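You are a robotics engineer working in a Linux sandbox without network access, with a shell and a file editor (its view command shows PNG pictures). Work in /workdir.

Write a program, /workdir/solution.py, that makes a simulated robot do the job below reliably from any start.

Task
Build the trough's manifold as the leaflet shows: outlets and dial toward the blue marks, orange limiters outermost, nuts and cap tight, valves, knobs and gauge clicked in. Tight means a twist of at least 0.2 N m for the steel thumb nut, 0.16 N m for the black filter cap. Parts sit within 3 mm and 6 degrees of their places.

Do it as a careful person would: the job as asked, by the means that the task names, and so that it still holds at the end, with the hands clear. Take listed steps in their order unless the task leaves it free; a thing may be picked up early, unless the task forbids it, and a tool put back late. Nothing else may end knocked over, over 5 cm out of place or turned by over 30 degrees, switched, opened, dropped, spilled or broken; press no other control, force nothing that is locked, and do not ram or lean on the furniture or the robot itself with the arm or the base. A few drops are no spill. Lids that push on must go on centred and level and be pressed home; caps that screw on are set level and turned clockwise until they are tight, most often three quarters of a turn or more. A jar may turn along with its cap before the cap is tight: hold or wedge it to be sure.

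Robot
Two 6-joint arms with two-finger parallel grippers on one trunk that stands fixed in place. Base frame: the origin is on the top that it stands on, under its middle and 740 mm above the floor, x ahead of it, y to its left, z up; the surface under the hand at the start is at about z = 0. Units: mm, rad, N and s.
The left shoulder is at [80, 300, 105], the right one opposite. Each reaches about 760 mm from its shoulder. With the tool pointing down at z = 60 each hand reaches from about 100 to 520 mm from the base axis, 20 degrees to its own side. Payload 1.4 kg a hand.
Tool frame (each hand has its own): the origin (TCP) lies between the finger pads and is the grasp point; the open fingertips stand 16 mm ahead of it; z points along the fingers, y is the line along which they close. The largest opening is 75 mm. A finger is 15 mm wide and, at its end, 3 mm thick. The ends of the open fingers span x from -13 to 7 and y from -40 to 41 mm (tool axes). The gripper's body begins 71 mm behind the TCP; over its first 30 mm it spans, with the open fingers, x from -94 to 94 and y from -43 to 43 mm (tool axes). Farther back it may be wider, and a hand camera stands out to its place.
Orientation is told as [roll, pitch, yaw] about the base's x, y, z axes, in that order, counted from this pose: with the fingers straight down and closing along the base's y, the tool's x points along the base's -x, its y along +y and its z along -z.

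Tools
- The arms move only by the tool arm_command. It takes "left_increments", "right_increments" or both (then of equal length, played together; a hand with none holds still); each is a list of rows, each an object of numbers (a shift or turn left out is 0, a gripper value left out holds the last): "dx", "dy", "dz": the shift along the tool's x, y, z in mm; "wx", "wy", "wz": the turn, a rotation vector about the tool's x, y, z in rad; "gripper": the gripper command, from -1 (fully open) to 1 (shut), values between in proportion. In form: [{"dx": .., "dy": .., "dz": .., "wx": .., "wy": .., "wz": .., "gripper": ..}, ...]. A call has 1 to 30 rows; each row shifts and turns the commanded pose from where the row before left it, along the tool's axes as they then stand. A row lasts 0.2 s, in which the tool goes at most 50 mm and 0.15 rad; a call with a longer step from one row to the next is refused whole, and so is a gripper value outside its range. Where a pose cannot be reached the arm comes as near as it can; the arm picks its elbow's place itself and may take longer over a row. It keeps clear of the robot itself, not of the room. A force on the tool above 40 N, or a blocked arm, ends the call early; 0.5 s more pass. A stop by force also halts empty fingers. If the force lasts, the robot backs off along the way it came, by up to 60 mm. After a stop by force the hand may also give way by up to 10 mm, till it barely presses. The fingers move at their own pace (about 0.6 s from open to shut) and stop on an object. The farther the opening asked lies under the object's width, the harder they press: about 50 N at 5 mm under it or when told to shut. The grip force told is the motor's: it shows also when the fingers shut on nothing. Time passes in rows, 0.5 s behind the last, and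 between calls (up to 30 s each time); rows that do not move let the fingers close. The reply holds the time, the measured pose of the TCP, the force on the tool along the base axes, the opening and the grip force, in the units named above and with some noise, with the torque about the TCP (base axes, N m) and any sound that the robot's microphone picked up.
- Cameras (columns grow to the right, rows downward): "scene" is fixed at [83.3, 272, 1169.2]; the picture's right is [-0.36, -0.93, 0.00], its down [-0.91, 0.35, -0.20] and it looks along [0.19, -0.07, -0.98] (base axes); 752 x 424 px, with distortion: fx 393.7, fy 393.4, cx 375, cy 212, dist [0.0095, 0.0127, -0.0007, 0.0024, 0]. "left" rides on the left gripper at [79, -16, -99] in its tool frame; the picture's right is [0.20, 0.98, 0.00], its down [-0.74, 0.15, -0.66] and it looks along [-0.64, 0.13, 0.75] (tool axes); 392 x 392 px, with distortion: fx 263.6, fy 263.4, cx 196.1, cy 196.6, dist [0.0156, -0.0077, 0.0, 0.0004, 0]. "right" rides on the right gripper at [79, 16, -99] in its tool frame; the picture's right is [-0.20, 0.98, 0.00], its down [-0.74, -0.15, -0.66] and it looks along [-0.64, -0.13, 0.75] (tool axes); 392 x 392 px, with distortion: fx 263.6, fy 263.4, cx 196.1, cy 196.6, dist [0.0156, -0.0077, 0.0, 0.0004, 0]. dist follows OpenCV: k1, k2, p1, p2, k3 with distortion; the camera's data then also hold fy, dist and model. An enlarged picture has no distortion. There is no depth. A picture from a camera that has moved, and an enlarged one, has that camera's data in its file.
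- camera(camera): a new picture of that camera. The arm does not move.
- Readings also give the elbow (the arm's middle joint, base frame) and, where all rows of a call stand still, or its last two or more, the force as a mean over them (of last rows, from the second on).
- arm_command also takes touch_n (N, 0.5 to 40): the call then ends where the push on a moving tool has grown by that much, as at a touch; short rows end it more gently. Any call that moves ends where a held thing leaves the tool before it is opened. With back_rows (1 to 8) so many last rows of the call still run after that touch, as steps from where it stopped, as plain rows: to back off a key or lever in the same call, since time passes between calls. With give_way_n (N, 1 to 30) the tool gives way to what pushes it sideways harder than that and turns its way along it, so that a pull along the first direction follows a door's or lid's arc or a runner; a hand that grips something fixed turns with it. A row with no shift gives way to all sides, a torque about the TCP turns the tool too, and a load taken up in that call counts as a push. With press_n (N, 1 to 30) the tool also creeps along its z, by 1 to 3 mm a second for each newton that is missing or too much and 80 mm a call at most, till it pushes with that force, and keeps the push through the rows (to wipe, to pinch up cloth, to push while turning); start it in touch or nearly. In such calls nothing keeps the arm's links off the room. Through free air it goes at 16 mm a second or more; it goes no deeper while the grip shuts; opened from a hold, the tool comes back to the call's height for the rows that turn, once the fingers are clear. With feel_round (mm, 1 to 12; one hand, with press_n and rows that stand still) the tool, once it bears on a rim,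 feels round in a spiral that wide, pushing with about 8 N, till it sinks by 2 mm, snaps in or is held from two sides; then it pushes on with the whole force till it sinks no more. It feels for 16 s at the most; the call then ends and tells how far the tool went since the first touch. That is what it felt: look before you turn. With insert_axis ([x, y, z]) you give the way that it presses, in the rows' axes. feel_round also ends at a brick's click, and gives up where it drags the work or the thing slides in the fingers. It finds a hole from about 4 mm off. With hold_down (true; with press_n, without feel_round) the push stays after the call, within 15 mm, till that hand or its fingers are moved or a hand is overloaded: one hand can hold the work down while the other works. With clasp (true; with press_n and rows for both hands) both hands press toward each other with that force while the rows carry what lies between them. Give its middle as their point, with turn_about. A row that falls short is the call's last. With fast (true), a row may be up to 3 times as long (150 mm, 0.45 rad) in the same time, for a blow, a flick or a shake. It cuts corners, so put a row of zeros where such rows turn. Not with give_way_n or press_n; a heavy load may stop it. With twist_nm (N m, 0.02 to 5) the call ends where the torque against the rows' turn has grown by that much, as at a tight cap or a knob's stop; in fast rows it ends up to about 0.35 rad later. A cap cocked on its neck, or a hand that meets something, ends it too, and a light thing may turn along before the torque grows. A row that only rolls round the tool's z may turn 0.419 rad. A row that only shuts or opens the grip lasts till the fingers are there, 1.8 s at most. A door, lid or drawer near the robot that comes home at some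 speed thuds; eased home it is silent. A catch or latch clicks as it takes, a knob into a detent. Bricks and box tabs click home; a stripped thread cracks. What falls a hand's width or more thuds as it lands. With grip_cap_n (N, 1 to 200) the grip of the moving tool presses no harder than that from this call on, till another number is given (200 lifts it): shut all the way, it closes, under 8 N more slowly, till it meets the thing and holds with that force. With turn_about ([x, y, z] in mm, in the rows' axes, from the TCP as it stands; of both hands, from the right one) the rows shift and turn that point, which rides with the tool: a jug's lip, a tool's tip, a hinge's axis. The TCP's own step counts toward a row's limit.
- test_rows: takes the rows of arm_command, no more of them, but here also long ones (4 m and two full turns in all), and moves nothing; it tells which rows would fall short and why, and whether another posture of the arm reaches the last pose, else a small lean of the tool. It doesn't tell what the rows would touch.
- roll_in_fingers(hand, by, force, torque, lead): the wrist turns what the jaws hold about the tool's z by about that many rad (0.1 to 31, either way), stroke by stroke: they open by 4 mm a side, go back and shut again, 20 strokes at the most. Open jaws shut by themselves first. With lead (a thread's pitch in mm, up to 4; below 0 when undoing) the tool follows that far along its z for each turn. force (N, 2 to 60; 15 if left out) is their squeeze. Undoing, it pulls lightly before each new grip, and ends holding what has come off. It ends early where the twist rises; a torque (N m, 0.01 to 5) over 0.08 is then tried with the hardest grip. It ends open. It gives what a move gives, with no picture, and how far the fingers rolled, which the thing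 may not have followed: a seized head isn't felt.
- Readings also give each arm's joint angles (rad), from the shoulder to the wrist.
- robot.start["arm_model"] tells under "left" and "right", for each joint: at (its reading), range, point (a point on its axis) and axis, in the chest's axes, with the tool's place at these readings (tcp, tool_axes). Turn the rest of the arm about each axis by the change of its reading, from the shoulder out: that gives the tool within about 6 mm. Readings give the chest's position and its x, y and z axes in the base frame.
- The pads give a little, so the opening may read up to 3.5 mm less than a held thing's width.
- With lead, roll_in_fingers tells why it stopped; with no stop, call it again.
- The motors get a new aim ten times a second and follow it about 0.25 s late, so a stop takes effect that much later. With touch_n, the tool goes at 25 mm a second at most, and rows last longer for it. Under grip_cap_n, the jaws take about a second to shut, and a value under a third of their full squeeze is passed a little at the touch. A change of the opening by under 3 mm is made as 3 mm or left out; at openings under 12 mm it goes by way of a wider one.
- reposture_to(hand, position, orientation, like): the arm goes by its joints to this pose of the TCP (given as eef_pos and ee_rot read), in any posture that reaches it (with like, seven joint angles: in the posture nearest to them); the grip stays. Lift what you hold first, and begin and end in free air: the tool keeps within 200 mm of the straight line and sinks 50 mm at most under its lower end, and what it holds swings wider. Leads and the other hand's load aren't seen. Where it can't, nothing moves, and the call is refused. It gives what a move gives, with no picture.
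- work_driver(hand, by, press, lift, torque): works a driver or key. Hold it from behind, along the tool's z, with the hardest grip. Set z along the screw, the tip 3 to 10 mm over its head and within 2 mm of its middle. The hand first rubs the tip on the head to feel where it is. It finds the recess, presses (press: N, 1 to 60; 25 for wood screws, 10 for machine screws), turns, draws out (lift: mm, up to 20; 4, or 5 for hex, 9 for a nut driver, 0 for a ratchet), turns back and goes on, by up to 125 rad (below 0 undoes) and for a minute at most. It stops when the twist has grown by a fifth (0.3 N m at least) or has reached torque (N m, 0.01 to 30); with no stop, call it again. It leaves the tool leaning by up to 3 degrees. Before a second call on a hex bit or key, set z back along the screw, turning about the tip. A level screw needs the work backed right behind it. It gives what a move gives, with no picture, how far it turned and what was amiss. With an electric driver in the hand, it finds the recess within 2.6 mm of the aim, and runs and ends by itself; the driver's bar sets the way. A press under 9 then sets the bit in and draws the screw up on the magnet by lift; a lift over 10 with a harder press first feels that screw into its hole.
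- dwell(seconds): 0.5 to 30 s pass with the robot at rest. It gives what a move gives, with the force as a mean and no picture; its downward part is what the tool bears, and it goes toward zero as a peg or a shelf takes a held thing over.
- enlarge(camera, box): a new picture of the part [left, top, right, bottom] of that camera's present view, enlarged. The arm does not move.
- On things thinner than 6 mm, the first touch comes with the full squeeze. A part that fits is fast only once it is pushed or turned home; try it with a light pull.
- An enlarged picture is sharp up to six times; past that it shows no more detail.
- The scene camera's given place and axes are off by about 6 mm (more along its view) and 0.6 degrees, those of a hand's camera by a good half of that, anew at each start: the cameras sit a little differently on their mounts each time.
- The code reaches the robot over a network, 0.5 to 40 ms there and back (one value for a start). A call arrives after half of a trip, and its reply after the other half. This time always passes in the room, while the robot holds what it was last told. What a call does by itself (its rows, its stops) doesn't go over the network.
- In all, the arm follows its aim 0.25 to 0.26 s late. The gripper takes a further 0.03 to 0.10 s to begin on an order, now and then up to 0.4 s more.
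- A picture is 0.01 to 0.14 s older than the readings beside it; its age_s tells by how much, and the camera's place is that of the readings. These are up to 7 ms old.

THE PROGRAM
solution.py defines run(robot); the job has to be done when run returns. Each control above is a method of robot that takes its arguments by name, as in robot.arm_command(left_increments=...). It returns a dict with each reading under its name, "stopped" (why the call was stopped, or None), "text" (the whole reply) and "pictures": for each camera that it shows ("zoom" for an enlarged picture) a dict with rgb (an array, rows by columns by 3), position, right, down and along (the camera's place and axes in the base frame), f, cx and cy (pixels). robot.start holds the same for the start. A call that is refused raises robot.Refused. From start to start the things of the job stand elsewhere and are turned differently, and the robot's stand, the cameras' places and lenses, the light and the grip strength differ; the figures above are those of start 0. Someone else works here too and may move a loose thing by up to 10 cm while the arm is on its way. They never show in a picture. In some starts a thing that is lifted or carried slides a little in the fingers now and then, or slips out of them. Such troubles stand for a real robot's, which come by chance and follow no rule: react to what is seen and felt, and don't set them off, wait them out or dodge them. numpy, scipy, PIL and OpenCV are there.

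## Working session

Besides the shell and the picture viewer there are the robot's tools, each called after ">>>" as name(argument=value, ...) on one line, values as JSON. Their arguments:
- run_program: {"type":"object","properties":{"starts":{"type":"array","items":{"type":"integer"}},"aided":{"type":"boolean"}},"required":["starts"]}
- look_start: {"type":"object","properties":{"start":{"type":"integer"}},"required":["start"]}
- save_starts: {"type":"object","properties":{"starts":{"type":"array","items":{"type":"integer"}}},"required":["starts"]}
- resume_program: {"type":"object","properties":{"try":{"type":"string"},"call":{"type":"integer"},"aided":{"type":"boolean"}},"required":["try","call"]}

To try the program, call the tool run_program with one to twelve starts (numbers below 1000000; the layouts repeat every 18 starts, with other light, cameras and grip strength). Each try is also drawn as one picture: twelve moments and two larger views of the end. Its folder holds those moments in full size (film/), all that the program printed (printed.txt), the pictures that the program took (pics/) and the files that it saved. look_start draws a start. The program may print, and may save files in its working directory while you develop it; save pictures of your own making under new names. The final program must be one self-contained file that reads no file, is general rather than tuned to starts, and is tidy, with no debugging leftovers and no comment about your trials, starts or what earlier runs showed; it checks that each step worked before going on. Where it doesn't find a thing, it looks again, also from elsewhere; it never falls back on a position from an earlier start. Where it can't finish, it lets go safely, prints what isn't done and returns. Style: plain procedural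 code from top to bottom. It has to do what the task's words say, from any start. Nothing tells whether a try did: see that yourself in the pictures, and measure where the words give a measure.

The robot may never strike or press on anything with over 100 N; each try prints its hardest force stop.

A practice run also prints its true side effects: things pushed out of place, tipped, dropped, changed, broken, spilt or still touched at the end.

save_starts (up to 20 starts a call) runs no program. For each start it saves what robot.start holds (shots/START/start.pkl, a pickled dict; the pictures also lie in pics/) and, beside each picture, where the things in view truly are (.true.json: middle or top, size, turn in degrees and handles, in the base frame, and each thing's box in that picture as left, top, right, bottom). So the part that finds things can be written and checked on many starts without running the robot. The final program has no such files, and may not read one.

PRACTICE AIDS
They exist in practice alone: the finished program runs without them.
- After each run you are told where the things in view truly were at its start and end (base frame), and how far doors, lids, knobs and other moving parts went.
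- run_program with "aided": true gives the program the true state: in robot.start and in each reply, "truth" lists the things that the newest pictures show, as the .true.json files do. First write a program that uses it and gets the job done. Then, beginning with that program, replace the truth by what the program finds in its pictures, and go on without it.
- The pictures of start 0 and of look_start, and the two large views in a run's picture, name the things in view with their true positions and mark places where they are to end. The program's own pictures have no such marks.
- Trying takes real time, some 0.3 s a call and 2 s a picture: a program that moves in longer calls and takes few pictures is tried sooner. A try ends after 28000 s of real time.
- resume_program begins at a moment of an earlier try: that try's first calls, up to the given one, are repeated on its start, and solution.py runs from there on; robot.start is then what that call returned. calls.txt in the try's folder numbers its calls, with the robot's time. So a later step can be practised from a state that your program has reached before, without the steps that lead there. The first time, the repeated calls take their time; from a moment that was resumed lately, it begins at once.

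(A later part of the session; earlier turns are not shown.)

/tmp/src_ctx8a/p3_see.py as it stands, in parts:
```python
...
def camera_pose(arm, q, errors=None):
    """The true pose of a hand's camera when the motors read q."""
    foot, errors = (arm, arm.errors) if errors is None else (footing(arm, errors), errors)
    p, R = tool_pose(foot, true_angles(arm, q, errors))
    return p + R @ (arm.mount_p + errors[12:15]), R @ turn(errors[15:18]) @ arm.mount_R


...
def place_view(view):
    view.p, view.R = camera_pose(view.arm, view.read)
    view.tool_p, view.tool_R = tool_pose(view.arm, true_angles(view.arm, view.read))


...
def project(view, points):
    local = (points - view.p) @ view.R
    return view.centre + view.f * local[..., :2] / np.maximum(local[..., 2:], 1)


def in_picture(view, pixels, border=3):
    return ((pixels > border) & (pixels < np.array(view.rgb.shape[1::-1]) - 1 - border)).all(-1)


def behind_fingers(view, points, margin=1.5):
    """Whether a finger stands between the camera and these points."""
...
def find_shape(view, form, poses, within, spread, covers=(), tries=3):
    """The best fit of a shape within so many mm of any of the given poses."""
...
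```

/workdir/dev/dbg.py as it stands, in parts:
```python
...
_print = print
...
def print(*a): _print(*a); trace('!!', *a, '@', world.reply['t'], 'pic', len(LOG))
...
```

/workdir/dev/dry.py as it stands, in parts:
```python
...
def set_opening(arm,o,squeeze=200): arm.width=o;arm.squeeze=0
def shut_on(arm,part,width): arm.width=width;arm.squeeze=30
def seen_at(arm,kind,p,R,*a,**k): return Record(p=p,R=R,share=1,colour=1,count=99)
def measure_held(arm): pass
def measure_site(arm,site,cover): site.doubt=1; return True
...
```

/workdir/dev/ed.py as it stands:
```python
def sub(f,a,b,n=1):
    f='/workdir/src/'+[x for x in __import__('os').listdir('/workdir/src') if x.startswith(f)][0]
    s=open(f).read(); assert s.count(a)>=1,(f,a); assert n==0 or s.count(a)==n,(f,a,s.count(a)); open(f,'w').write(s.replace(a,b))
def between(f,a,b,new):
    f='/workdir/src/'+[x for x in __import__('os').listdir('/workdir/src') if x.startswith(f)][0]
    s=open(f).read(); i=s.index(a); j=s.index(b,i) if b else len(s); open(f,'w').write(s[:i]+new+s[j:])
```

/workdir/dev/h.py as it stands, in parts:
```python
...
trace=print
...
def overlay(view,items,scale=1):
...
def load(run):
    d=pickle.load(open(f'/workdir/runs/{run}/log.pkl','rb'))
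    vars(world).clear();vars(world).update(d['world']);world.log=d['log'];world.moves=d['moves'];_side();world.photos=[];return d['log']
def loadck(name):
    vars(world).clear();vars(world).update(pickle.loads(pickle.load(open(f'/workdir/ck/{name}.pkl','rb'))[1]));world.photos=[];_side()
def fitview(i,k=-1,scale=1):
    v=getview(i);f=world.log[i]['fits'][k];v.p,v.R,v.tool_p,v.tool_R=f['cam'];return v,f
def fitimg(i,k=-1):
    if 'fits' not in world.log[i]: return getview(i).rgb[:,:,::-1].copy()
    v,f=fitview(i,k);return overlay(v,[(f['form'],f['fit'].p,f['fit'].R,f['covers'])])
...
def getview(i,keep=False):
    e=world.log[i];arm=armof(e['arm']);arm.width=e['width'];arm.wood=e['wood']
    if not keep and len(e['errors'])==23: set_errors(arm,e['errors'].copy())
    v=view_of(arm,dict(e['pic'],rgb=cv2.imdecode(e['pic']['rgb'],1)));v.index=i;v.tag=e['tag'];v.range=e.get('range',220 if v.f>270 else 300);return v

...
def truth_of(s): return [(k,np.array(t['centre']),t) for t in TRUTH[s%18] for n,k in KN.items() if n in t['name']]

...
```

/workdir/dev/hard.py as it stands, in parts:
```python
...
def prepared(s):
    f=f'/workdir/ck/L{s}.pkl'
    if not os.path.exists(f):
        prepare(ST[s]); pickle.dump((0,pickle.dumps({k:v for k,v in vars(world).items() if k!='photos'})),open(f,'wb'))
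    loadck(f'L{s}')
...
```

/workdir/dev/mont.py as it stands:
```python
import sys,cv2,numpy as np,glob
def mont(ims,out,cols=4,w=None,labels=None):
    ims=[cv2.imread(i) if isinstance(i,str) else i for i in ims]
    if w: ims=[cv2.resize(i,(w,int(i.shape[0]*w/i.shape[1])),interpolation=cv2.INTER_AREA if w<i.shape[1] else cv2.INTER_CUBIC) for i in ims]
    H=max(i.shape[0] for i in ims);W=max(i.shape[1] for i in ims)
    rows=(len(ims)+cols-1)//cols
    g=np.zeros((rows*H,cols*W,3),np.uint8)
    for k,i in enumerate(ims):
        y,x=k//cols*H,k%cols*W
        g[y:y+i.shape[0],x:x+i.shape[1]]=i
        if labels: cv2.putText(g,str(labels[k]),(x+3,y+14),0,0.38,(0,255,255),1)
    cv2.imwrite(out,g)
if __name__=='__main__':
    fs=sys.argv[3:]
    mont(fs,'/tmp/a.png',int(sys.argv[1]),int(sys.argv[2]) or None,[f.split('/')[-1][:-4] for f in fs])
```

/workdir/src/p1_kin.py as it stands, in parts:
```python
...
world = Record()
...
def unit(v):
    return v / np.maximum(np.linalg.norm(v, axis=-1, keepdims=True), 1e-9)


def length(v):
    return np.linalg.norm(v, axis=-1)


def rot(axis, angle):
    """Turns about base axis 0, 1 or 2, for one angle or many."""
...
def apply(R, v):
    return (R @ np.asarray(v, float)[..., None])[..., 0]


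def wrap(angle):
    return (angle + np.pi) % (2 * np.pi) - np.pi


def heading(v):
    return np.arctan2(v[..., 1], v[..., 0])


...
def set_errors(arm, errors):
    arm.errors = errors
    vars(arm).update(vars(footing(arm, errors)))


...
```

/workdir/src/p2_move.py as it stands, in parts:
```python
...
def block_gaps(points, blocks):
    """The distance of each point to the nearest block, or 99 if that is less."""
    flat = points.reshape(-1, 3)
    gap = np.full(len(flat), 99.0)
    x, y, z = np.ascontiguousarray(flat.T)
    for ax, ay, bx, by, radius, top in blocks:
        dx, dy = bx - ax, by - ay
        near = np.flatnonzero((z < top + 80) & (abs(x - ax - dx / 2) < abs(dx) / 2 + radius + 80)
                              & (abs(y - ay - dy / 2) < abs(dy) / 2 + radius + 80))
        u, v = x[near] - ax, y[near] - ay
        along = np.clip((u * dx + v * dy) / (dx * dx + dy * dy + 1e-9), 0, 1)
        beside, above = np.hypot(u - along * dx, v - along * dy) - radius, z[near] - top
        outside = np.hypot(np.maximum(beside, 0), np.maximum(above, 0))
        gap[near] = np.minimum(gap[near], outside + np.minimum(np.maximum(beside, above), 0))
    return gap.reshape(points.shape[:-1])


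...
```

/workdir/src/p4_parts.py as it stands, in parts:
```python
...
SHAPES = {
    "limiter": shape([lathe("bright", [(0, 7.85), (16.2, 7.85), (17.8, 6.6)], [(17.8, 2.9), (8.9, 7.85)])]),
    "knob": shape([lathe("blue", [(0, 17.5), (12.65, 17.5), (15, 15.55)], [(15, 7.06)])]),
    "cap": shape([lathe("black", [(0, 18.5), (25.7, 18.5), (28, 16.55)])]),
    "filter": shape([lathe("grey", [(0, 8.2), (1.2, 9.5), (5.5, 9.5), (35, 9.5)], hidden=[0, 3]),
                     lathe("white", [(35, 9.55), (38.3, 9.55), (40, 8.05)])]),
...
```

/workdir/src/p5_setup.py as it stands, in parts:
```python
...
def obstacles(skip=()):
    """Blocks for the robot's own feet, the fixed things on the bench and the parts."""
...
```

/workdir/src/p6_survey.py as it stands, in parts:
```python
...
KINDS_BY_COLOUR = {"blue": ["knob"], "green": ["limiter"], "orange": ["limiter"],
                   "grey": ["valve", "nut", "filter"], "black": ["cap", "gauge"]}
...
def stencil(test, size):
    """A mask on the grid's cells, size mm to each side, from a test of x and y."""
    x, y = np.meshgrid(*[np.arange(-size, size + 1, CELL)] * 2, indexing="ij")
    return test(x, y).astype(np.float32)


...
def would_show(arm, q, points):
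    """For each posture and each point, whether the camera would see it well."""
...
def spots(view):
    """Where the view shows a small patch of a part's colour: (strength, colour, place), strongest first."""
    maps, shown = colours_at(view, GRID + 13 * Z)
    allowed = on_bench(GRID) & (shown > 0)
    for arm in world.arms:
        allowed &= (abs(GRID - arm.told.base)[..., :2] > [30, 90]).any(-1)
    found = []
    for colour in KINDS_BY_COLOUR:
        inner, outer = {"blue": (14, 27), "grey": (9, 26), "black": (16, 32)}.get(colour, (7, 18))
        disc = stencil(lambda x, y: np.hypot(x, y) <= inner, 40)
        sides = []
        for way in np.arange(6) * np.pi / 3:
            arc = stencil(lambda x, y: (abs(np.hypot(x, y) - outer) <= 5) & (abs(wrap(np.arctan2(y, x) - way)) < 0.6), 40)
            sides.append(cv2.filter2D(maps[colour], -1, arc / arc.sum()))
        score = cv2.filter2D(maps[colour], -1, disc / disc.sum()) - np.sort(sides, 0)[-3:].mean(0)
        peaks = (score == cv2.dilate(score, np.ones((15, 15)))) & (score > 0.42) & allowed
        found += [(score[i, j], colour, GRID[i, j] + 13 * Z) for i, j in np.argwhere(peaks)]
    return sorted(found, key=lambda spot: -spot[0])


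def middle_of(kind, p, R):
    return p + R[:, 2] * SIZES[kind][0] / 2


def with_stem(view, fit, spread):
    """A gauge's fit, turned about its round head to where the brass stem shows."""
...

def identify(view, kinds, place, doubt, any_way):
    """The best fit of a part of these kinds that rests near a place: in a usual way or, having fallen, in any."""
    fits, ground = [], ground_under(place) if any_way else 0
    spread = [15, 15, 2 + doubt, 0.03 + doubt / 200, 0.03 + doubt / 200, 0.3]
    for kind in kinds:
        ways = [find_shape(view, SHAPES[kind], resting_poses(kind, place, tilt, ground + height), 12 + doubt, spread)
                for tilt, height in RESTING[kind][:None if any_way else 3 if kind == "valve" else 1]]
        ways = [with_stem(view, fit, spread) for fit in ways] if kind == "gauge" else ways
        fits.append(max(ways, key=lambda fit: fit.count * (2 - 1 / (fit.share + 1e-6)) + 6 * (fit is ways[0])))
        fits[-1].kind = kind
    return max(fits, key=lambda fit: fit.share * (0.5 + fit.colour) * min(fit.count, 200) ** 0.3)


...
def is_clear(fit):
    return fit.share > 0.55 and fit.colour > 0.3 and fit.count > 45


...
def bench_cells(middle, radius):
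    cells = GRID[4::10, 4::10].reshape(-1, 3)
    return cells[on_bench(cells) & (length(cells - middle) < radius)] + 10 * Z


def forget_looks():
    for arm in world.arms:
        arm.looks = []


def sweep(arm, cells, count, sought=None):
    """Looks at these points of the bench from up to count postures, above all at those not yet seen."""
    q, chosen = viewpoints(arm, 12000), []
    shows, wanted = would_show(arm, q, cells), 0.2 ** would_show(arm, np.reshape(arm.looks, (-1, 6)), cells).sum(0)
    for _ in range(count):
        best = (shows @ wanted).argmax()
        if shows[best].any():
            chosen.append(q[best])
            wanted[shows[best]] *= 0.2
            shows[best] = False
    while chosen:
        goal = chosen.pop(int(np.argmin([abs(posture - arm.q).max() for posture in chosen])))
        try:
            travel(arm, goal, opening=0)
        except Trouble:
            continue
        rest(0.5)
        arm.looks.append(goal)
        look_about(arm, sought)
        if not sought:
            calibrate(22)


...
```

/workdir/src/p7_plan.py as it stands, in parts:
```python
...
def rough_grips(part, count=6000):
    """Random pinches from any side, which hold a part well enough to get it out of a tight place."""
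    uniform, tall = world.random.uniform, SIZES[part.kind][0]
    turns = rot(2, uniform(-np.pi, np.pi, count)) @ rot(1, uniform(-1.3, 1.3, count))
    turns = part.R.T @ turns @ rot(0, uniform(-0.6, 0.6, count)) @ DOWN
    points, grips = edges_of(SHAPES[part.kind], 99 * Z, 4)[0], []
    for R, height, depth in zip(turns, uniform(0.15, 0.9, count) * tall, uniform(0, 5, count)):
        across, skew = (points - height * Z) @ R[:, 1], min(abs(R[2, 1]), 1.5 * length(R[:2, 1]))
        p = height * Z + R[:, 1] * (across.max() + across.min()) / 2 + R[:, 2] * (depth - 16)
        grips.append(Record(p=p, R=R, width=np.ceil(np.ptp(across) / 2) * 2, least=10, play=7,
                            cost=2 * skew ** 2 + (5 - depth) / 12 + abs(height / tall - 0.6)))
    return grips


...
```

```bash
cd /workdir && cat > /tmp/ed3.py <<'E'
exec(open('/workdir/dev/ed.py').read())
sub('p7','''    for R, height, depth in zip(turns, uniform(0.15, 0.9, count) * tall, uniform(0, 5, count)):
''','''    for R, (height, depth, spare) in zip(turns, uniform([0.15 * tall, 0, 0], [0.9 * tall, 5, 8], (count, 3))):
''')
sub('p7','''width=np.ceil(np.ptp(across) / 2) * 2, least=10, play=7,
                            cost=2 * skew ** 2 + (5 - depth) / 12 + abs(height / tall - 0.6)))''','''width=np.ceil((np.ptp(across) + spare) / 2) * 2, least=10, play=7,
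                            cost=2 * skew ** 2 + (5 - depth) / 12 + (8 - spare) / 16 + abs(height / tall - 0.6)))''')
E
python /tmp/ed3.py; cat > /tmp/v4.py <<'E'
exec(open('/workdir/dev/h.py').read())
import os
# gauge identification on all logged black close-ups
out=[];ims=[]
for d in sorted(glob.glob('/workdir/runs/033_start*')):
    name=os.path.basename(d); s=int(name.split('start')[1]); load(name); parts=world.parts; world.parts=[]
    g=[t for t in truth_of(s) if t[0]=='gauge']
    n=0
    for i,e in enumerate(world.log):
        if 'fits' in e and len(e['fits'])==2 and len(e['fits'][1]['form'].pieces)==2 and e['fits'][1]['form'].pieces[1].colour=='black' and i<230:
            v,f=fitview(i,1); place=middle_of('gauge',*f['poses'][0]); 
            fit=identify(v,['cap','gauge'],place,20,False)
            old=f['fit']
            if fit.kind=='gauge' or old.share>0.62:
                out.append(f"{s}#{i} {fit.kind[0]} {fit.share:.2f},{fit.colour:.2f},{fit.count:.0f} {'OK' if is_clear(fit) else '--'} old {old.share:.2f} d{np.degrees(wrap(heading(fit.R[:,2])-heading(old.R[:,2]))):.0f}")
                if not is_clear(fit) or abs(wrap(heading(fit.R[:,2])-heading(old.R[:,2])))>0.2: ims.append((overlay(v,[(SHAPES[fit.kind],fit.p,fit.R)]),f'{s}#{i}'))
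print(' | '.join(out))
mont([a for a,b in ims[:24]],'/tmp/a.png',8,230,[b for a,b in ims[:24]])
E
python /tmp/v4.py
```

```text
18#75 c 0.57,0.73,48 OK old 0.87 d2 | 19#51 c 0.55,0.96,54 OK old 0.91 d-33 | 19#60 g 0.77,0.93,130 OK old 0.88 d-100 | 19#78 g 0.85,0.96,184 OK old 0.84 d-0 | 19#79 g 0.83,0.72,173 OK old 0.85 d0 | 19#89 g 0.78,0.93,149 OK old 0.80 d0 | 19#90 g 0.77,0.92,152 OK old 0.78 d0 | 19#91 g 0.79,0.93,157 OK old 0.81 d0 | 19#92 c 0.91,0.94,148 OK old 0.64 d-177 | 23#45 g 0.87,0.96,186 OK old 0.88 d0 | 23#54 g 0.89,0.96,204 OK old 0.89 d0 | 23#55 c 0.91,0.74,86 OK old 0.76 d109 | 23#64 g 0.87,0.95,199 OK old 0.87 d0 | 23#132 g 0.86,0.90,135 OK old 0.86 d-0 | 24#19 g 0.82,0.95,177 OK old 0.82 d0 | 24#27 c 0.90,1.00,86 OK old 0.91 d49 | 24#99 c 0.91,0.71,100 OK old 0.74 d25 | 24#134 g 0.82,0.84,179 OK old 0.81 d-0 | 28#22 c 0.67,0.83,41 -- old 0.85 d-71 | 28#72 c 0.65,0.87,71 OK old 0.84 d14 | 28#87 g 0.81,0.85,167 OK old 0.81 d-0 | 28#133 g 0.88,0.90,177 OK old 0.87 d0 | 28#144 g 0.85,0.90,164 OK old 0.86 d-0 | 28#170 g 0.80,0.89,159 OK old 0.81 d0 | 29#30 g 0.78,0.93,128 OK old 0.82 d109 | 29#37 g 0.87,0.83,157 OK old 0.90 d95 | 29#44 g 0.87,0.92,192 OK old 0.87 d1 | 29#96 c 0.85,0.79,29 -- old 0.68 d4 | 29#136 g 0.86,0.74,161 OK old 0.87 d0 | 29#137 g 0.83,0.76,158 OK old 0.83 d0 | 29#138 g 0.86,0.79,160 OK old 0.87 d-0 | 29#142 g 0.83,0.97,179 OK old 0.85 d0 | 29#148 c 0.89,0.93,119 OK old 0.70 d-27 | 30#51 c 0.55,0.91,53 OK old 0.77 d3 | 30#62 g 0.83,0.90,163 OK old 0.83 d0 | 30#63 g 0.77,0.88,151 OK old 0.77 d-0 | 30#64 g 0.81,0.89,158 OK old 0.81 d0 | 30#65 g 0.84,0.88,164 OK old 0.83 d-0 | 30#73 c 0.87,0.97,92 OK old 0.72 d132 | 30#156 c 0.55,0.95,36 -- old 0.80 d37 | 30#166 g 0.80,0.96,145 OK old 0.83 d0 | 30#209 c 0.87,1.00,126 OK old 0.86 d-77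 | 30#210 g 0.88,0.74,195 OK old 0.87 d0 | 30#217 c 0.70,0.76,44 -- old 0.74 d-78 | 32#54 g 0.28,0.00,52 -- old 0.11 d170 | 32#76 g 0.80,0.67,158 OK old 0.68 d85 | 32#87 c 0.82,0.91,42 -- old 0.63 d-76 | 32#173 g 0.22,0.40,39 -- old 0.19 d-4 | 32#183 g 0.16,0.33,31 -- old 0.14 d19 | 34#67 c 0.93,1.00,142 OK old 0.65 d85 | 34#83 c 0.91,0.92,143 OK old 0.68 d98 | 34#127 g 0.86,0.89,159 OK old 0.86 d-0 | 34#134 g 0.89,0.87,208 OK old 0.89 d0 | 35#24 g 0.76,0.98,123 OK old 0.81 d-111 | 35#50 g 0.84,0.91,192 OK old 0.85 d0 | 35#51 g 0.86,0.92,192 OK old 0.86 d0 | 35#57 g 0.81,0.55,168 OK old 0.81 d0 | 35#64 c 0.90,1.00,108 OK old 0.87 d-164 | 35#157 g 0.84,0.97,184 OK old 0.85 d-0 | 43#72 c 0.89,0.94,70 OK old 0.62 d-79 | 43#120 g 0.78,0.93,164 OK old 0.78 d0 | 56#65 g 0.88,0.98,197 OK old 0.89 d0 | 56#66 g 0.89,0.98,197 OK old 0.89 d0 | 56#85 g 0.86,0.98,210 OK old 0.85 d0 | 56#86 g 0.86,0.98,208 OK old 0.86 d0 | 56#87 g 0.86,0.98,210 OK old 0.87 d0 | 56#88 g 0.87,0.96,212 OK old 0.86 d-0
```

View /tmp/a.png

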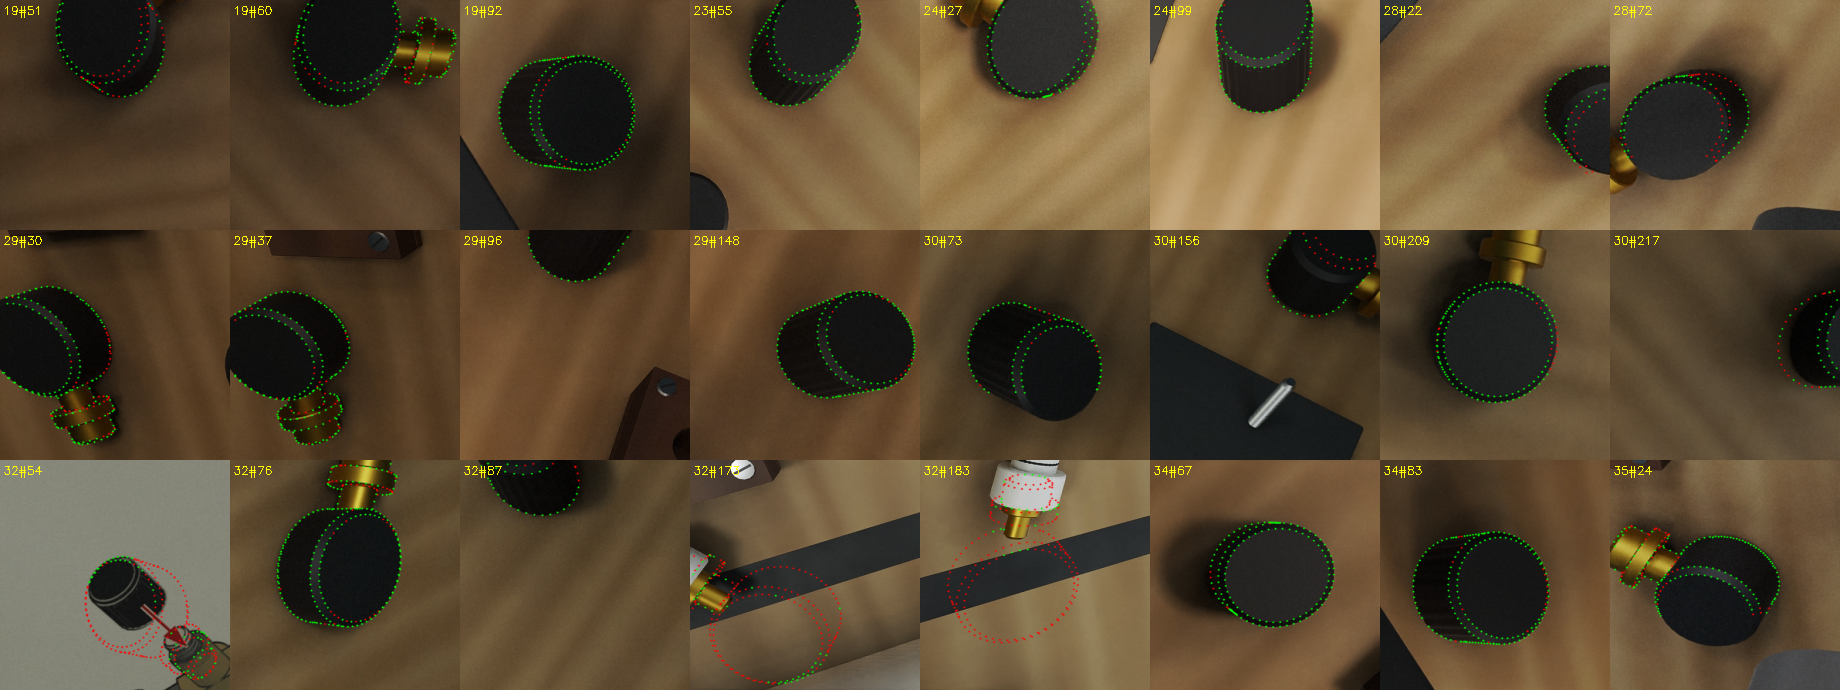

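```bash
cd /workdir && cat > /tmp/v5.py <<'E'
exec(open('/workdir/dev/h.py').read())
import os
R_=[]
for name in sys.argv[2:]:
    loadck(name+'_00pipe'); lab=[(p.kind,middle_of(p.kind,p.p,p.R)) for p in world.parts if p.p is not None and p.kind!='pipe']; 
    load(name); world.parts=[]
    tend=float([l for l in open(f'/workdir/runs/{name}/trace.txt') if 'CHECKPOINT 00' in l][0].split()[4])
    for i,e in enumerate(world.log):
        if e['t']<tend and e['pic']['f']>270 and 'fits' in e and len(e['fits']) in (2,5):
            v=getview(i,keep=True); f=e['fits'][0]; k0='cap' if len(e['fits'])==2 else 'valve'
            place=middle_of(k0,*f['poses'][0])
            v2,_=fitview(i,0); loc=(place-v2.p)@v2.R; set_errors(v.arm,pickle.loads(pickle.load(open(f'/workdir/ck/{name}_00pipe.pkl','rb'))[1])['arms'][e['arm']=='right'].errors); place_view(v)
            ray=v.R@loc; place=v.p+ray*(13-v.p[2])/ray[2]
            k,m=min(lab,key=lambda l:length(l[1]-place)); k=k if length(m-place)<25 else None
            ring=place+apply(rot(2,np.arange(12)*np.pi/6),[34,0,0])
            whole=bool(in_picture(v,project(v,ring)).all() and not behind_fingers(v,ring).any())
            fits={kind:identify(v,[kind],place,8,False) for kind in KINDS_BY_COLOUR['black' if k0=='cap' else 'grey']}
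            R_.append((name,i,k,whole,{a:(b.share,b.colour,b.count) for a,b in fits.items()}))
pickle.dump(R_,open(sys.argv[1],'wb'))
E
(timeout 570 python /tmp/v5.py /tmp/r1.pkl 033_start18 033_start19 033_start23 033_start24 033_start28 033_start56 &  timeout 570 python /tmp/v5.py /tmp/r2.pkl 033_start29 033_start30 033_start32 033_start34 033_start35 033_start43; wait)
cat > /tmp/v6.py <<'E'
import pickle,collections
R=pickle.load(open('/tmp/r1.pkl','rb'))+pickle.load(open('/tmp/r2.pkl','rb'))
rules={'old':lambda s,c,n:s*(.5+c)*min(n,200)**.3,'net':lambda s,c,n:n*(2-1/(s+1e-6))*(.5+c),'p6':lambda s,c,n:s*(.5+c)*n**.6,'p1':lambda s,c,n:s*(.5+c)*n,'s2':lambda s,c,n:s*s*(.5+c)*n}
for rn,r in rules.items():
    C=collections.Counter()
    for name,i,k,whole,f in R:
        if 'cap' in f and not whole: continue
        b=max(f,key=lambda a:r(*f[a])); s,c,n=f[b]
        if s>.55 and c>.3 and n>45: C[(k,b)]+=1
        elif k in f: C[(k,'-')]+=1
    print(rn,sorted(C.items(),key=str))
E
python /tmp/v6.py
```

```text
Traceback (most recent call last):
  File "/tmp/v6.py", line 2, in <module>
    R=pickle.load(open('/tmp/r1.pkl','rb'))+pickle.load(open('/tmp/r2.pkl','rb'))
                  ~~~~^^^^^^^^^^^^^^^^^^^^
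FileNotFoundError: [Errno 2] No such file or directory: '/tmp/r1.pkl'
```

```bash
cd /workdir && cat > /tmp/v5.py <<'E'
exec(open('/workdir/dev/h.py').read())
import os
cv2.setNumThreads(1)
R_=[]
for name in sys.argv[2:]:
    loadck(name+'_00pipe'); lab=[(p.kind,middle_of(p.kind,p.p,p.R)) for p in world.parts if p.p is not None and p.kind!='pipe']; fin=[a.errors for a in world.arms]
    load(name); world.parts=[]
    tend=float([l for l in open(f'/workdir/runs/{name}/trace.txt') if 'CHECKPOINT 00' in l][0].split()[4])
    for i,e in enumerate(world.log):
        if e['t']<tend and e['pic']['f']>270 and 'fits' in e and len(e['fits']) in (2,5):
            f=e['fits'][0]; k0='cap' if len(e['fits'])==2 else 'valve'
            place=middle_of(k0,*f['poses'][0]); loc=(place-f['cam'][0])@f['cam'][1]
            v=getview(i); arm=v.arm; cp,cR=camera_pose(arm,v.read,fin[e['arm']=='right'])
            ray=cR@loc; pl=cp+ray*(13-cp[2])/ray[2]
            k,m=min(lab,key=lambda l:length(l[1]-pl)); k=k if length(m-pl)<25 else None
            F=[x['fit'] for x in e['fits']]; whole=True
            if k0=='cap':
                ring=place+apply(rot(2,np.arange(12)*np.pi/6),[32,0,0])
                whole=bool(in_picture(v,project(v,ring)).all() and not behind_fingers(v,ring).any())
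                fits=dict(cap=F[0],gauge=with_stem(v,F[1],e['fits'][1]['spread']))
            else: fits=dict(valve=max(F[:3],key=lambda fit: fit.count * (2 - 1 / (fit.share + 1e-6)) + 6 * (fit is F[0])),nut=F[3],filter=F[4])
            R_.append((name,i,k,whole,{a:(b.share,b.colour,b.count) for a,b in fits.items()}))
pickle.dump(R_,open(sys.argv[1],'wb'))
E
export OMP_NUM_THREADS=1 OPENBLAS_NUM_THREADS=1
time (timeout 200 python /tmp/v5.py /tmp/r1.pkl 033_start18 033_start19 033_start23 033_start24 033_start28 033_start56 &  timeout 200 python /tmp/v5.py /tmp/r2.pkl 033_start29 033_start30 033_start32 033_start34 033_start35 033_start43; wait); python /tmp/v6.py
```

```text
old [(('cap', 'cap'), 30), (('filter', 'filter'), 34), (('gauge', 'cap'), 1), (('gauge', 'gauge'), 45), (('nut', '-'), 3), (('nut', 'nut'), 79), (('valve', '-'), 3), (('valve', 'valve'), 308), ((None, 'filter'), 6), ((None, 'valve'), 3)]
net [(('cap', 'cap'), 30), (('filter', 'filter'), 34), (('gauge', 'gauge'), 46), (('nut', '-'), 3), (('nut', 'nut'), 79), (('valve', '-'), 3), (('valve', 'valve'), 308), ((None, 'filter'), 6), ((None, 'valve'), 3)]
p6 [(('cap', 'cap'), 30), (('filter', 'filter'), 34), (('gauge', 'gauge'), 46), (('nut', '-'), 3), (('nut', 'nut'), 79), (('valve', '-'), 3), (('valve', 'valve'), 308), ((None, 'filter'), 6), ((None, 'valve'), 3)]
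p1 [(('cap', 'cap'), 30), (('filter', 'filter'), 34), (('gauge', 'gauge'), 46), (('nut', '-'), 3), (('nut', 'nut'), 79), (('valve', '-'), 3), (('valve', 'valve'), 308), ((None, 'filter'), 6), ((None, 'valve'), 3)]
s2 [(('cap', 'cap'), 30), (('filter', 'filter'), 34), (('gauge', 'gauge'), 46), (('nut', '-'), 3), (('nut', 'nut'), 79), (('valve', '-'), 3), (('valve', 'valve'), 308), ((None, 'filter'), 6), ((None, 'valve'), 3)]
real	0m13.830s
user	0m22.598s
sys	0m0.966s
```

```bash
cd /workdir && cat > /tmp/ed4.py <<'E'
exec(open('/workdir/dev/ed.py').read())
sub('p6','''key=lambda fit: fit.count * (2 - 1 / (fit.share + 1e-6)) + 6 * (fit is ways[0])))''','''key=lambda fit: net_count(fit) + 6 * (fit is ways[0])))''')
sub('p6','''key=lambda fit: fit.share * (0.5 + fit.colour) * min(fit.count, 200) ** 0.3)''','''key=lambda fit: net_count(fit) * (0.5 + fit.colour))''')
sub('p6','''def identify(view''','''def net_count(fit):
    """How many more of a fit's outline points were met than missed."""
    return fit.count * (2 - 1 / (fit.share + 1e-6))


def identify(view''')
sub('p6','''        peaks = (score == cv2.dilate(score, np.ones((15, 15)))) & (score > 0.42) & allowed
''','''        peaks = (score == cv2.dilate(score, np.ones((15, 15)))) & (score > 0.42) & allowed
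        if colour == "black":
            peaks &= cv2.erode(shown, stencil(lambda x, y: np.hypot(x, y) <= 29, 30).astype(np.uint8)) > 0
''')
sub('p6','''    """Where the view shows a small patch of a part's colour: (strength, colour, place), strongest first."""''',
'''    """Where the view shows a small patch of a part's colour: (strength, colour, place), strongest first.

    A black patch must be in sight all round, since only its stem tells the gauge from the cap.
    """''')
E
python /tmp/ed4.py; cat > /tmp/v7.py <<'E'
exec(open('/workdir/dev/h.py').read())
R=pickle.load(open('/tmp/r1.pkl','rb'))+pickle.load(open('/tmp/r2.pkl','rb'));ims=[];cur=None
for name,i,k,whole,f in R:
    b=max(f,key=lambda a:f[a][2]*(2-1/(f[a][0]+1e-6))*(.5+f[a][1])); s,c,n=f[b]
    if k is None and s>.55 and c>.3 and n>45 and 'cap' not in f:
        if cur!=name: load(name);cur=name
        j={'valve':0,'nut':3,'filter':4}[b]; ims.append((fitimg(i,j),f'{name[9:]}#{i} {s:.2f} {n:.0f} '+str(world.log[i]['fits'][j]['fit'].p[:2].round())))
# empty sockets taken for limiters?
res=[]
for name in ('033_start19','033_start24','033_start29','033_start43','033_start23'):
    load(name)
    for i,e in enumerate(world.log):
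        if 'fits' in e and e['fits'][0]['covers'] and len(e['fits'][0]['form'].pieces)>10 and e['held'] is None:
            v,f=fitview(i,0); site=f['fit']; ray=unit(site.p-v.p)
            z=(site.p-world.board.p)[2]
            if abs(z-26)<5 and -ray[2]>0.8:
                y=(site.p-world.board.p)@world.board.R[:,1]
                for dy in (0,-46 if y>-100 else 999,50.1 if abs(y-16.5)<6 else 999):
                    p=site.p+site.R[:,1]*dy
                    if dy<900 and in_picture(v,project(v,p+18*Z),25) and y<90:
                        fit=find_shape(v,SHAPES['limiter'],[(p,np.eye(3))],5,[6,6,3,.012,.012,.1],[(f['form'],site.p,site.R)])
                        off=fit.p-p; r=unit(fit.p-v.p); off-=r*(off[:2]@r[:2])/(r[:2]@r[:2]+.05)
                        res.append(f"{'FULL' if dy==0 else 'empty'} {fit.share:.2f},{fit.count:.0f},{length(off[:2]):.1f},{off[2]:.1f}")
                        if dy and len(ims)<24: ims.append((overlay(v,[(SHAPES['limiter'],fit.p,fit.R,[(f['form'],site.p,site.R)])]),res[-1]))
print(' | '.join(res))
mont([a for a,b in ims[:24]],'/tmp/a.png',6,300,[b for a,b in ims[:24]])
E
export OMP_NUM_THREADS=1 OPENBLAS_NUM_THREADS=1; timeout 200 python /tmp/v7.py
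```

```text
FULL 0.65,19,0.3,-0.0 | FULL 0.41,16,2.0,7.3 | FULL 0.45,18,2.6,6.2 | empty 0.00,0,0.0,0.0 | FULL 0.43,17,2.1,11.2 | empty 0.41,11,2.6,7.3 | FULL 0.41,15,0.8,6.7 | empty 0.20,4,4.3,-6.4 | FULL 0.52,15,0.2,-0.9 | FULL 0.72,21,0.8,-1.7 | empty 0.27,8,1.6,11.6 | empty 0.46,21,2.5,6.8 | FULL 0.51,11,0.2,-1.2 | empty 0.39,6,0.9,5.5 | FULL 0.79,28,0.9,0.9 | empty 0.35,10,2.2,4.4 | FULL 0.66,16,0.9,-0.4 | empty 0.35,21,1.3,12.1 | FULL 0.68,17,0.6,-0.4 | FULL 0.83,35,0.6,0.9 | FULL 0.70,18,0.2,-0.7 | FULL 0.70,26,0.4,-1.2 | empty 0.39,12,2.2,3.5 | empty 0.40,16,1.6,3.1 | FULL 0.62,15,0.3,-0.7 | FULL 0.40,19,1.5,6.8 | empty 0.45,24,2.3,8.2 | FULL 0.79,29,0.4,-0.3 | FULL 0.58,14,0.4,-1.1 | FULL 0.47,19,2.7,5.0 | FULL 0.74,21,0.4,1.4 | empty 0.43,24,1.6,11.4 | empty 0.42,11,2.2,5.1 | FULL 0.55,16,0.6,-0.2 | FULL 0.43,11,0.2,-1.1 | FULL 0.76,27,0.3,1.0 | FULL 0.60,16,0.8,0.3 | FULL 0.54,15,0.2,-0.5 | FULL 0.52,10,0.6,0.2 | empty 0.42,15,1.2,6.6 | FULL 0.57,12,0.1,0.1 | FULL 0.51,10,0.2,0.2
```

View /tmp/a.png

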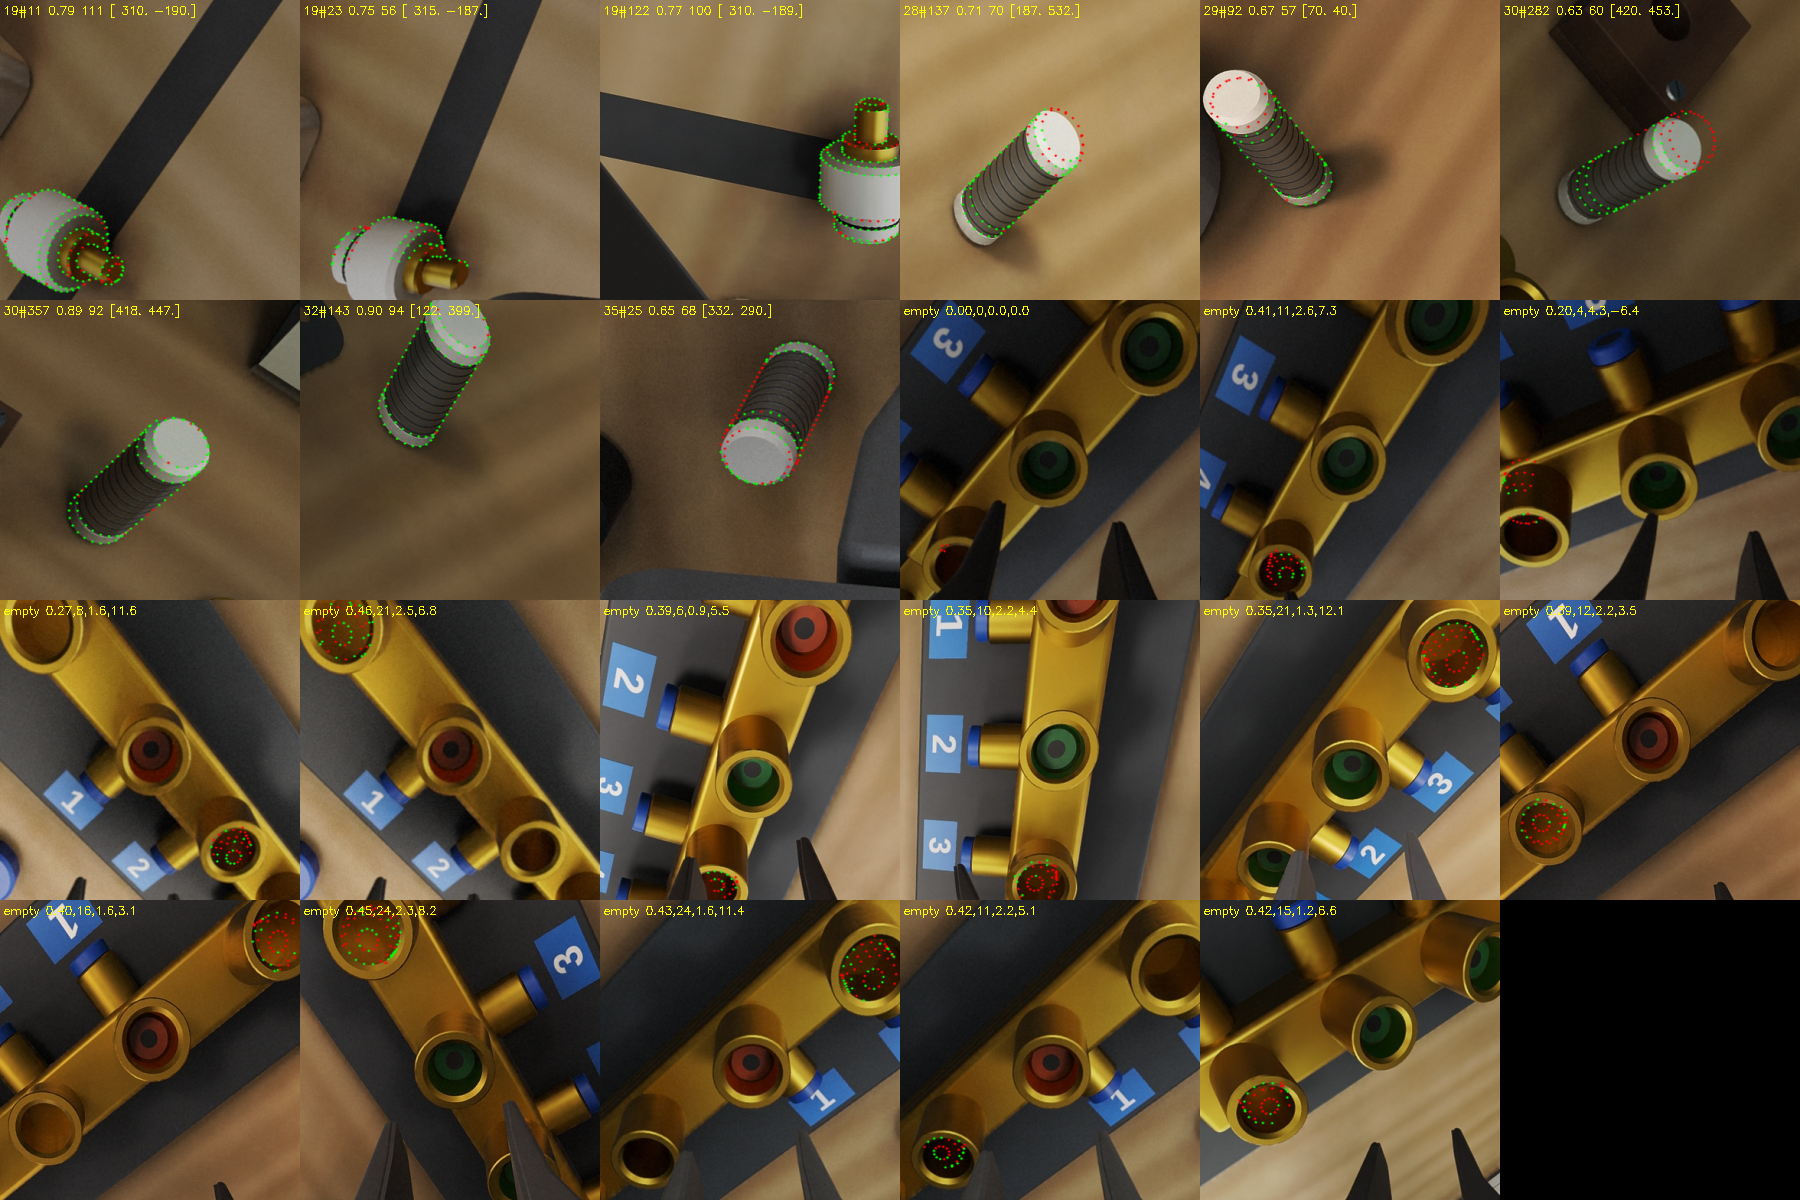

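```bash
cd /workdir && grep -h -A1 "see limiter" runs/033_start*/trace.txt | grep -B1 stands | grep -v '^--' | paste - - | sed 's/#[0-9]*//g; s/  */ /g; s/see limiter \[[^]]*\]//; s/stands \[[^]]*\]//' | awk '{printf "%s,%s,%s,%s | ", $1,$2,$3,$4}'; cat > /tmp/v8.py <<'E'
import sys; sys.argv=sys.argv[:1]; exec(open('/workdir/dev/hard.py').read())
def look_about(arm,sought=None): pass
def calibrate(w): pass
for s in (12,2,10,16):
    prepared(s); world.parts=[]; forget_looks(); cells=bench_cells(world.arms[0].base,2000); o=[]
    for a in world.arms: a.width=0
    reach=np.min([length(cells-a.base) for a in world.arms],0)
    ok=(reach<640)&(block_gaps(cells,obstacles())>10)
    for count in (10,6,6):
        for arm in world.arms: sweep(arm,cells,count)
        n=sum(would_show(a,np.array(a.looks),cells).sum(0) for a in world.arms)
        o.append(((n[ok]==0).sum(),(n[ok]==1).sum()))
        if count==10: u=cells[ok&(n==0)][:,:2].astype(int).tolist()
    _print(s,ok.sum(),[(int(a),int(b)) for a,b in o],u[:30])
E
export OMP_NUM_THREADS=1 OPENBLAS_NUM_THREADS=1; echo; time timeout 300 python /tmp/v8.py
```

```text
0.76,0.29,65,26.5 | 0.77,0.33,66,26.0 | 0.85,0.85,107,25.1 | 0.8,0.28,91,25.5 | 0.76,0.24,71,25.9 | 0.71,0.39,72,26.7 | 0.38,0.78,44,33.2 | 0.37,0.84,54,37.7 | 0.68,0.27,50,26.6 | 0.71,0.2,66,25.1 | 0.78,0.24,73,26.5 | 0.72,0.41,69,26.2 | 0.5,0.03,12,26.3 | 0.73,0.22,45,26.3 | 0.49,0.04,10,25.7 | 0.7,0.1,46,26.2 | 0.64,0.08,34,26.5 | 0.84,0.23,97,24.4 | 0.29,0.48,30,30.5 | 0.87,0.82,104,24.6 | 0.78,0.29,67,26.4 | 0.8,0.14,68,26.0 | 0.89,0.44,127,26.7 | 0.77,0.1,71,25.5 | 0.85,0.46,101,24.2 | 0.75,0.25,64,25.2 | 0.38,0.87,66,37.5 | 0.88,0.72,108,25.4 | 0.78,0.1,66,25.4 | 0.82,0.21,92,24.5 | 0.77,0.24,75,26.3 | 0.78,0.39,71,26.1 | 0.45,0.04,10,26.2 | 0.86,0.85,111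,26.8 | 0.74,0.24,66,25.4 | 0.81,0.23,84,27.4 | 0.7,0.4,70,26.6 | 0.78,0.32,67,25.6 | 0.93,0.63,107,25.9 | 0.81,0.29,68,25.5 | 0.77,0.39,68,26.3 | 0.77,0.35,66,25.7 | 0.91,0.14,111,24.9 | 0.89,0.37,115,25.5 | Traceback (most recent call last):
  File "/tmp/v8.py", line 10, in <module>
    for arm in world.arms: sweep(arm,cells,count)
                           ~~~~~^^^^^^^^^^^^^^^^^
  File "/workdir/src/p6_survey.py", line 301, in sweep
    best = (shows @ wanted).argmax()
ValueError: attempt to get argmax of an empty sequence

real	0m0.652s
user	0m0.568s
sys	0m0.080s
```

```bash
cd /workdir && export OMP_NUM_THREADS=1 OPENBLAS_NUM_THREADS=1; cat /tmp/t7.py; time (timeout 500 python dev/dry.py L0 L1 L2 L3 L4 L5 L6 L7 L8 > /tmp/d1.txt 2>&1 & timeout 500 python dev/dry.py L9 L10 L11 L12 L13 L14 L15 L16 L17 > /tmp/d2.txt 2>&1; wait); cat /tmp/d1.txt /tmp/d2.txt | sed 's/[a-z]*:[lr][23]\.[0-9]\/[0-9]*>[0-9]* //g'
```

```text
# random single parts anywhere on the bench: can they be fetched and set?
import sys; sys.argv=sys.argv[:1]+sys.argv[1:]; A=sys.argv[1:]; __name__='x'; exec(open('/workdir/dev/dry.py').read())
rng=np.random.default_rng(int(A[0]))
for s in A[1:]:
    prepare(f'032_start{s}_00end'); base=pickle.dumps(vars(world))
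    for rep in range(3):
        vars(world).update(pickle.loads(base)); OUT.clear(); t0=time.time()
        for part in world.parts:
            if part.kind=='pipe': continue
            for _ in range(50):
                d=rng.uniform(30,100)*rot(2,rng.uniform(0,7))[:,0]; T=rot(2,rng.uniform(-3,3)); m=middle_of(part.kind,part.p,part.R)
                p=m+d+T@(part.p-m); R=T@part.R; new=Record(**dict(vars(part),p=p,R=R)); b=part_blocks(new)[0]
                pts=np.array([[*b[:2],1],[*b[2:4],1]])
                if on_bench(pts).all() and block_gaps(pts,obstacles([part])).min()>b[4]+6 and room_gaps(pts+50*Z).min()>b[4]+15 and min(length(m+d-a.base) for a in world.arms)<640:
                    note_rest(part,p,R); break
        for step in leaflet_steps():
            try: persist(do_step,step)
            except Trouble:
                OUT.append('FAILED '+str([(p.p.round(),p.R[:,2].round(1),((p.p-world.bench.p)@world.bench.R).round()) for p in loose_parts(step.kind,step.colour)]))
                pickle.dump(vars(world),open(f'/tmp/f{s}_{rep}.pkl','wb'))
                step.part=step.part or loose_parts(step.kind,step.colour)[0]; stand(step.part,step.y,HEIGHTS[step.kind][2]); step.part.placed=True
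        _print(s,rep,round(time.time()-t0),sum(o=='+' for o in OUT),'relays',[o for o in dict.fromkeys(OUT) if o[:2] in('!!','FA')],flush=True)
Traceback (most recent call last):
  File "/workdir/dev/dry.py", line 59, in <module>
    try: persist(do_step,step)
         ~~~~~~~^^^^^^^^^^^^^^
  File "/workdir/src/p9_job.py", line 341, in persist
    return action(*arguments)
  File "/workdir/src/p9_job.py", line 295, in do_step
    set_pipe_on(step) if step.kind == "pipe" else set_on(step)
    ~~~~~~~~~~~^^^^^^
  File "/workdir/src/p9_job.py", line 61, in set_pipe_on
    move = fetch([pipe], only(world.board.p, world.board.R))
  File "/workdir/src/p8_handle.py", line 199, in fetch
    take(move)
    ~~~~^^^^^^
  File "/workdir/src/p8_handle.py", line 114, in take
    shut_on(arm, part, grip.width, grip.least)
    ~~~~~~~^^^^^^^^^^^^^^^^^^^^^^^^^^^^^^^^^^^
TypeError: shut_on() takes 3 positional arguments but 4 were given
Traceback (most recent call last):
  File "/workdir/dev/dry.py", line 59, in <module>
    try: persist(do_step,step)
         ~~~~~~~^^^^^^^^^^^^^^
  File "/workdir/src/p9_job.py", line 341, in persist
    return action(*arguments)
  File "/workdir/src/p9_job.py", line 295, in do_step
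    set_pipe_on(step) if step.kind == "pipe" else set_on(step)
    ~~~~~~~~~~~^^^^^^
  File "/workdir/src/p9_job.py", line 61, in set_pipe_on
    move = fetch([pipe], only(world.board.p, world.board.R))
  File "/workdir/src/p8_handle.py", line 199, in fetch
    take(move)
    ~~~~^^^^^^
  File "/workdir/src/p8_handle.py", line 114, in take
    shut_on(arm, part, grip.width, grip.least)
    ~~~~~~~^^^^^^^^^^^^^^^^^^^^^^^^^^^^^^^^^^^
TypeError: shut_on() takes 3 positional arguments but 4 were given
real	0m0.677s
user	0m1.181s
sys	0m0.091s
```

```bash
cd /workdir && python - <<'E'
exec(open('/workdir/dev/ed.py').read())
sub('p2','''    """The distance of each point to the nearest block, or 99 if that is less."""''','''    """The distance of each point to the nearest block; 200 where none is near."""''')
sub('p2','np.full(len(flat), 99.0)','np.full(len(flat), 200.0)')
sub('p6','''    for _ in range(count):
        best = (shows''','''    for _ in range(min(count, len(q))):
        best = (shows''')
E
sed -i 's/^def shut_on(arm,part,width):/def shut_on(arm,part,width,least=0):/; s/^def measure_held(arm): pass/def measure_held(arm): return True/' dev/dry.py
export OMP_NUM_THREADS=1 OPENBLAS_NUM_THREADS=1; time timeout 300 python /tmp/v8.py;  time (timeout 400 python dev/dry.py L0 L1 L2 L3 L4 L5 L6 L7 L8 > /tmp/d1.txt 2>&1 & timeout 400 python dev/dry.py L9 L10 L11 L12 L13 L14 L15 L16 L17 > /tmp/d2.txt 2>&1; wait); cat /tmp/d1.txt /tmp/d2.txt | sed 's/[a-z]*:[lr][23]\.[0-9]\/[0-9]*>[0-9]* //g'
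```

```text
12 937 [(97, 269), (23, 169), (8, 73)] [[-20, -395], [-20, -370], [-20, -345], [-20, -320], [-20, 80], [-20, 105], [-20, 155], [-20, 180], [-20, 205], [-20, 230], [-20, 255], [-20, 305], [-20, 330], [-20, 355], [-20, 380], [-20, 405], [-20, 430], [-20, 455], [-20, 480], [-20, 505], [-20, 530], [-20, 555], [-20, 580], [-20, 605], [5, -395], [5, -370], [5, -345], [5, -320], [5, 205], [5, 230]]
2 985 [(103, 312), (49, 146), (14, 73)] [[-20, -345], [-20, -320], [-20, -295], [-20, -270], [-20, -245], [-20, -220], [-20, -195], [-20, 80], [-20, 105], [-20, 230], [-20, 255], [-20, 280], [-20, 305], [-20, 330], [-20, 355], [-20, 380], [-20, 405], [-20, 430], [-20, 455], [-20, 655], [-20, 680], [-20, 705], [-20, 730], [-20, 755], [-20, 780], [-20, 805], [5, -345], [5, -320], [5, -270], [5, -245]]
10 934 [(73, 260), (34, 158), (5, 72)] [[-20, -245], [-20, 80], [-20, 230], [-20, 255], [-20, 280], [-20, 305], [-20, 330], [-20, 355], [-20, 380], [-20, 405], [-20, 430], [-20, 455], [-20, 480], [-20, 505], [-20, 730], [-20, 755], [-20, 780], [-20, 805], [-20, 830], [-20, 855], [-20, 880], [-20, 905], [5, 255], [5, 280], [5, 330], [5, 355], [5, 380], [5, 405], [5, 430], [5, 455]]
16 1034 [(131, 305), (21, 229), (7, 119)] [[-20, -645], [-20, -620], [-20, -595], [-20, -345], [-20, -320], [-20, -295], [-20, -270], [-20, -245], [-20, -220], [-20, -195], [-20, -170], [-20, -145], [-20, -120], [-20, -95], [-20, -70], [-20, 80], [-20, 255], [-20, 280], [-20, 305], [-20, 330], [-20, 355], [-20, 380], [-20, 405], [-20, 430], [-20, 455], [-20, 480], [-20, 505], [5, -645], [5, -620], [5, -370]]
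L0 139 scl25 nut:l1.9/24>55 scl25 scl31 + val:r1.0/16>26 + kno:r1.6/30>30 kno:r1.5/30>30 gl-0.98 gl-1.47
L1 12 scl27 + scl25 cap:l1.6/30>30 scl31 kno:l1.6/30>30 kno:l1.6/30>30 + gl1.31 gl0.79
L2 18 + scl25 + scl25 scl31 lim:r1.5/20>20 val:l1.9/21>21 + kno:r1.5/20>20 gl-1.92
L9 37 + scl22 + scl27 scl31 lim:r1.3/30>30 !!Setback: no free way for the right arm val:r1.9/22>70 + gl-1.57
L10 42 + scl27 nut:l1.8/50>50 + scl23 scl31 lim:l1.5/30>30 lim:l1.2/30>30 + gl1.37 gl0.72
L11 33 scr28 + scr21 fil:l1.3/38>38 scr31 + gr-2.27
L12 18 scl24 scl27 scl31 + gl-0.94 gl-1.5
L13 42 + scl25 + scl25 scl31 + lim:l1.5/30>30 + kno:l1.8/10>10 + kno:r1.7/20>20 + kno:r1.0/45>45 gl-1.92
L14 25 scl27 scl23 scl31 lim:l0.6/38>38 + + gl-2.27
L15 19 scl25 + scl25 fil:l1.3/38>38 scl31 lim:l1.9/20>20 kno:r1.6/30>30 kno:r1.6/30>30 gl-0.98 gl-1.46
real	0m9.381s
user	0m8.914s
sys	0m0.414s

real	6m40.019s
user	13m4.557s
sys	0m7.566s
```

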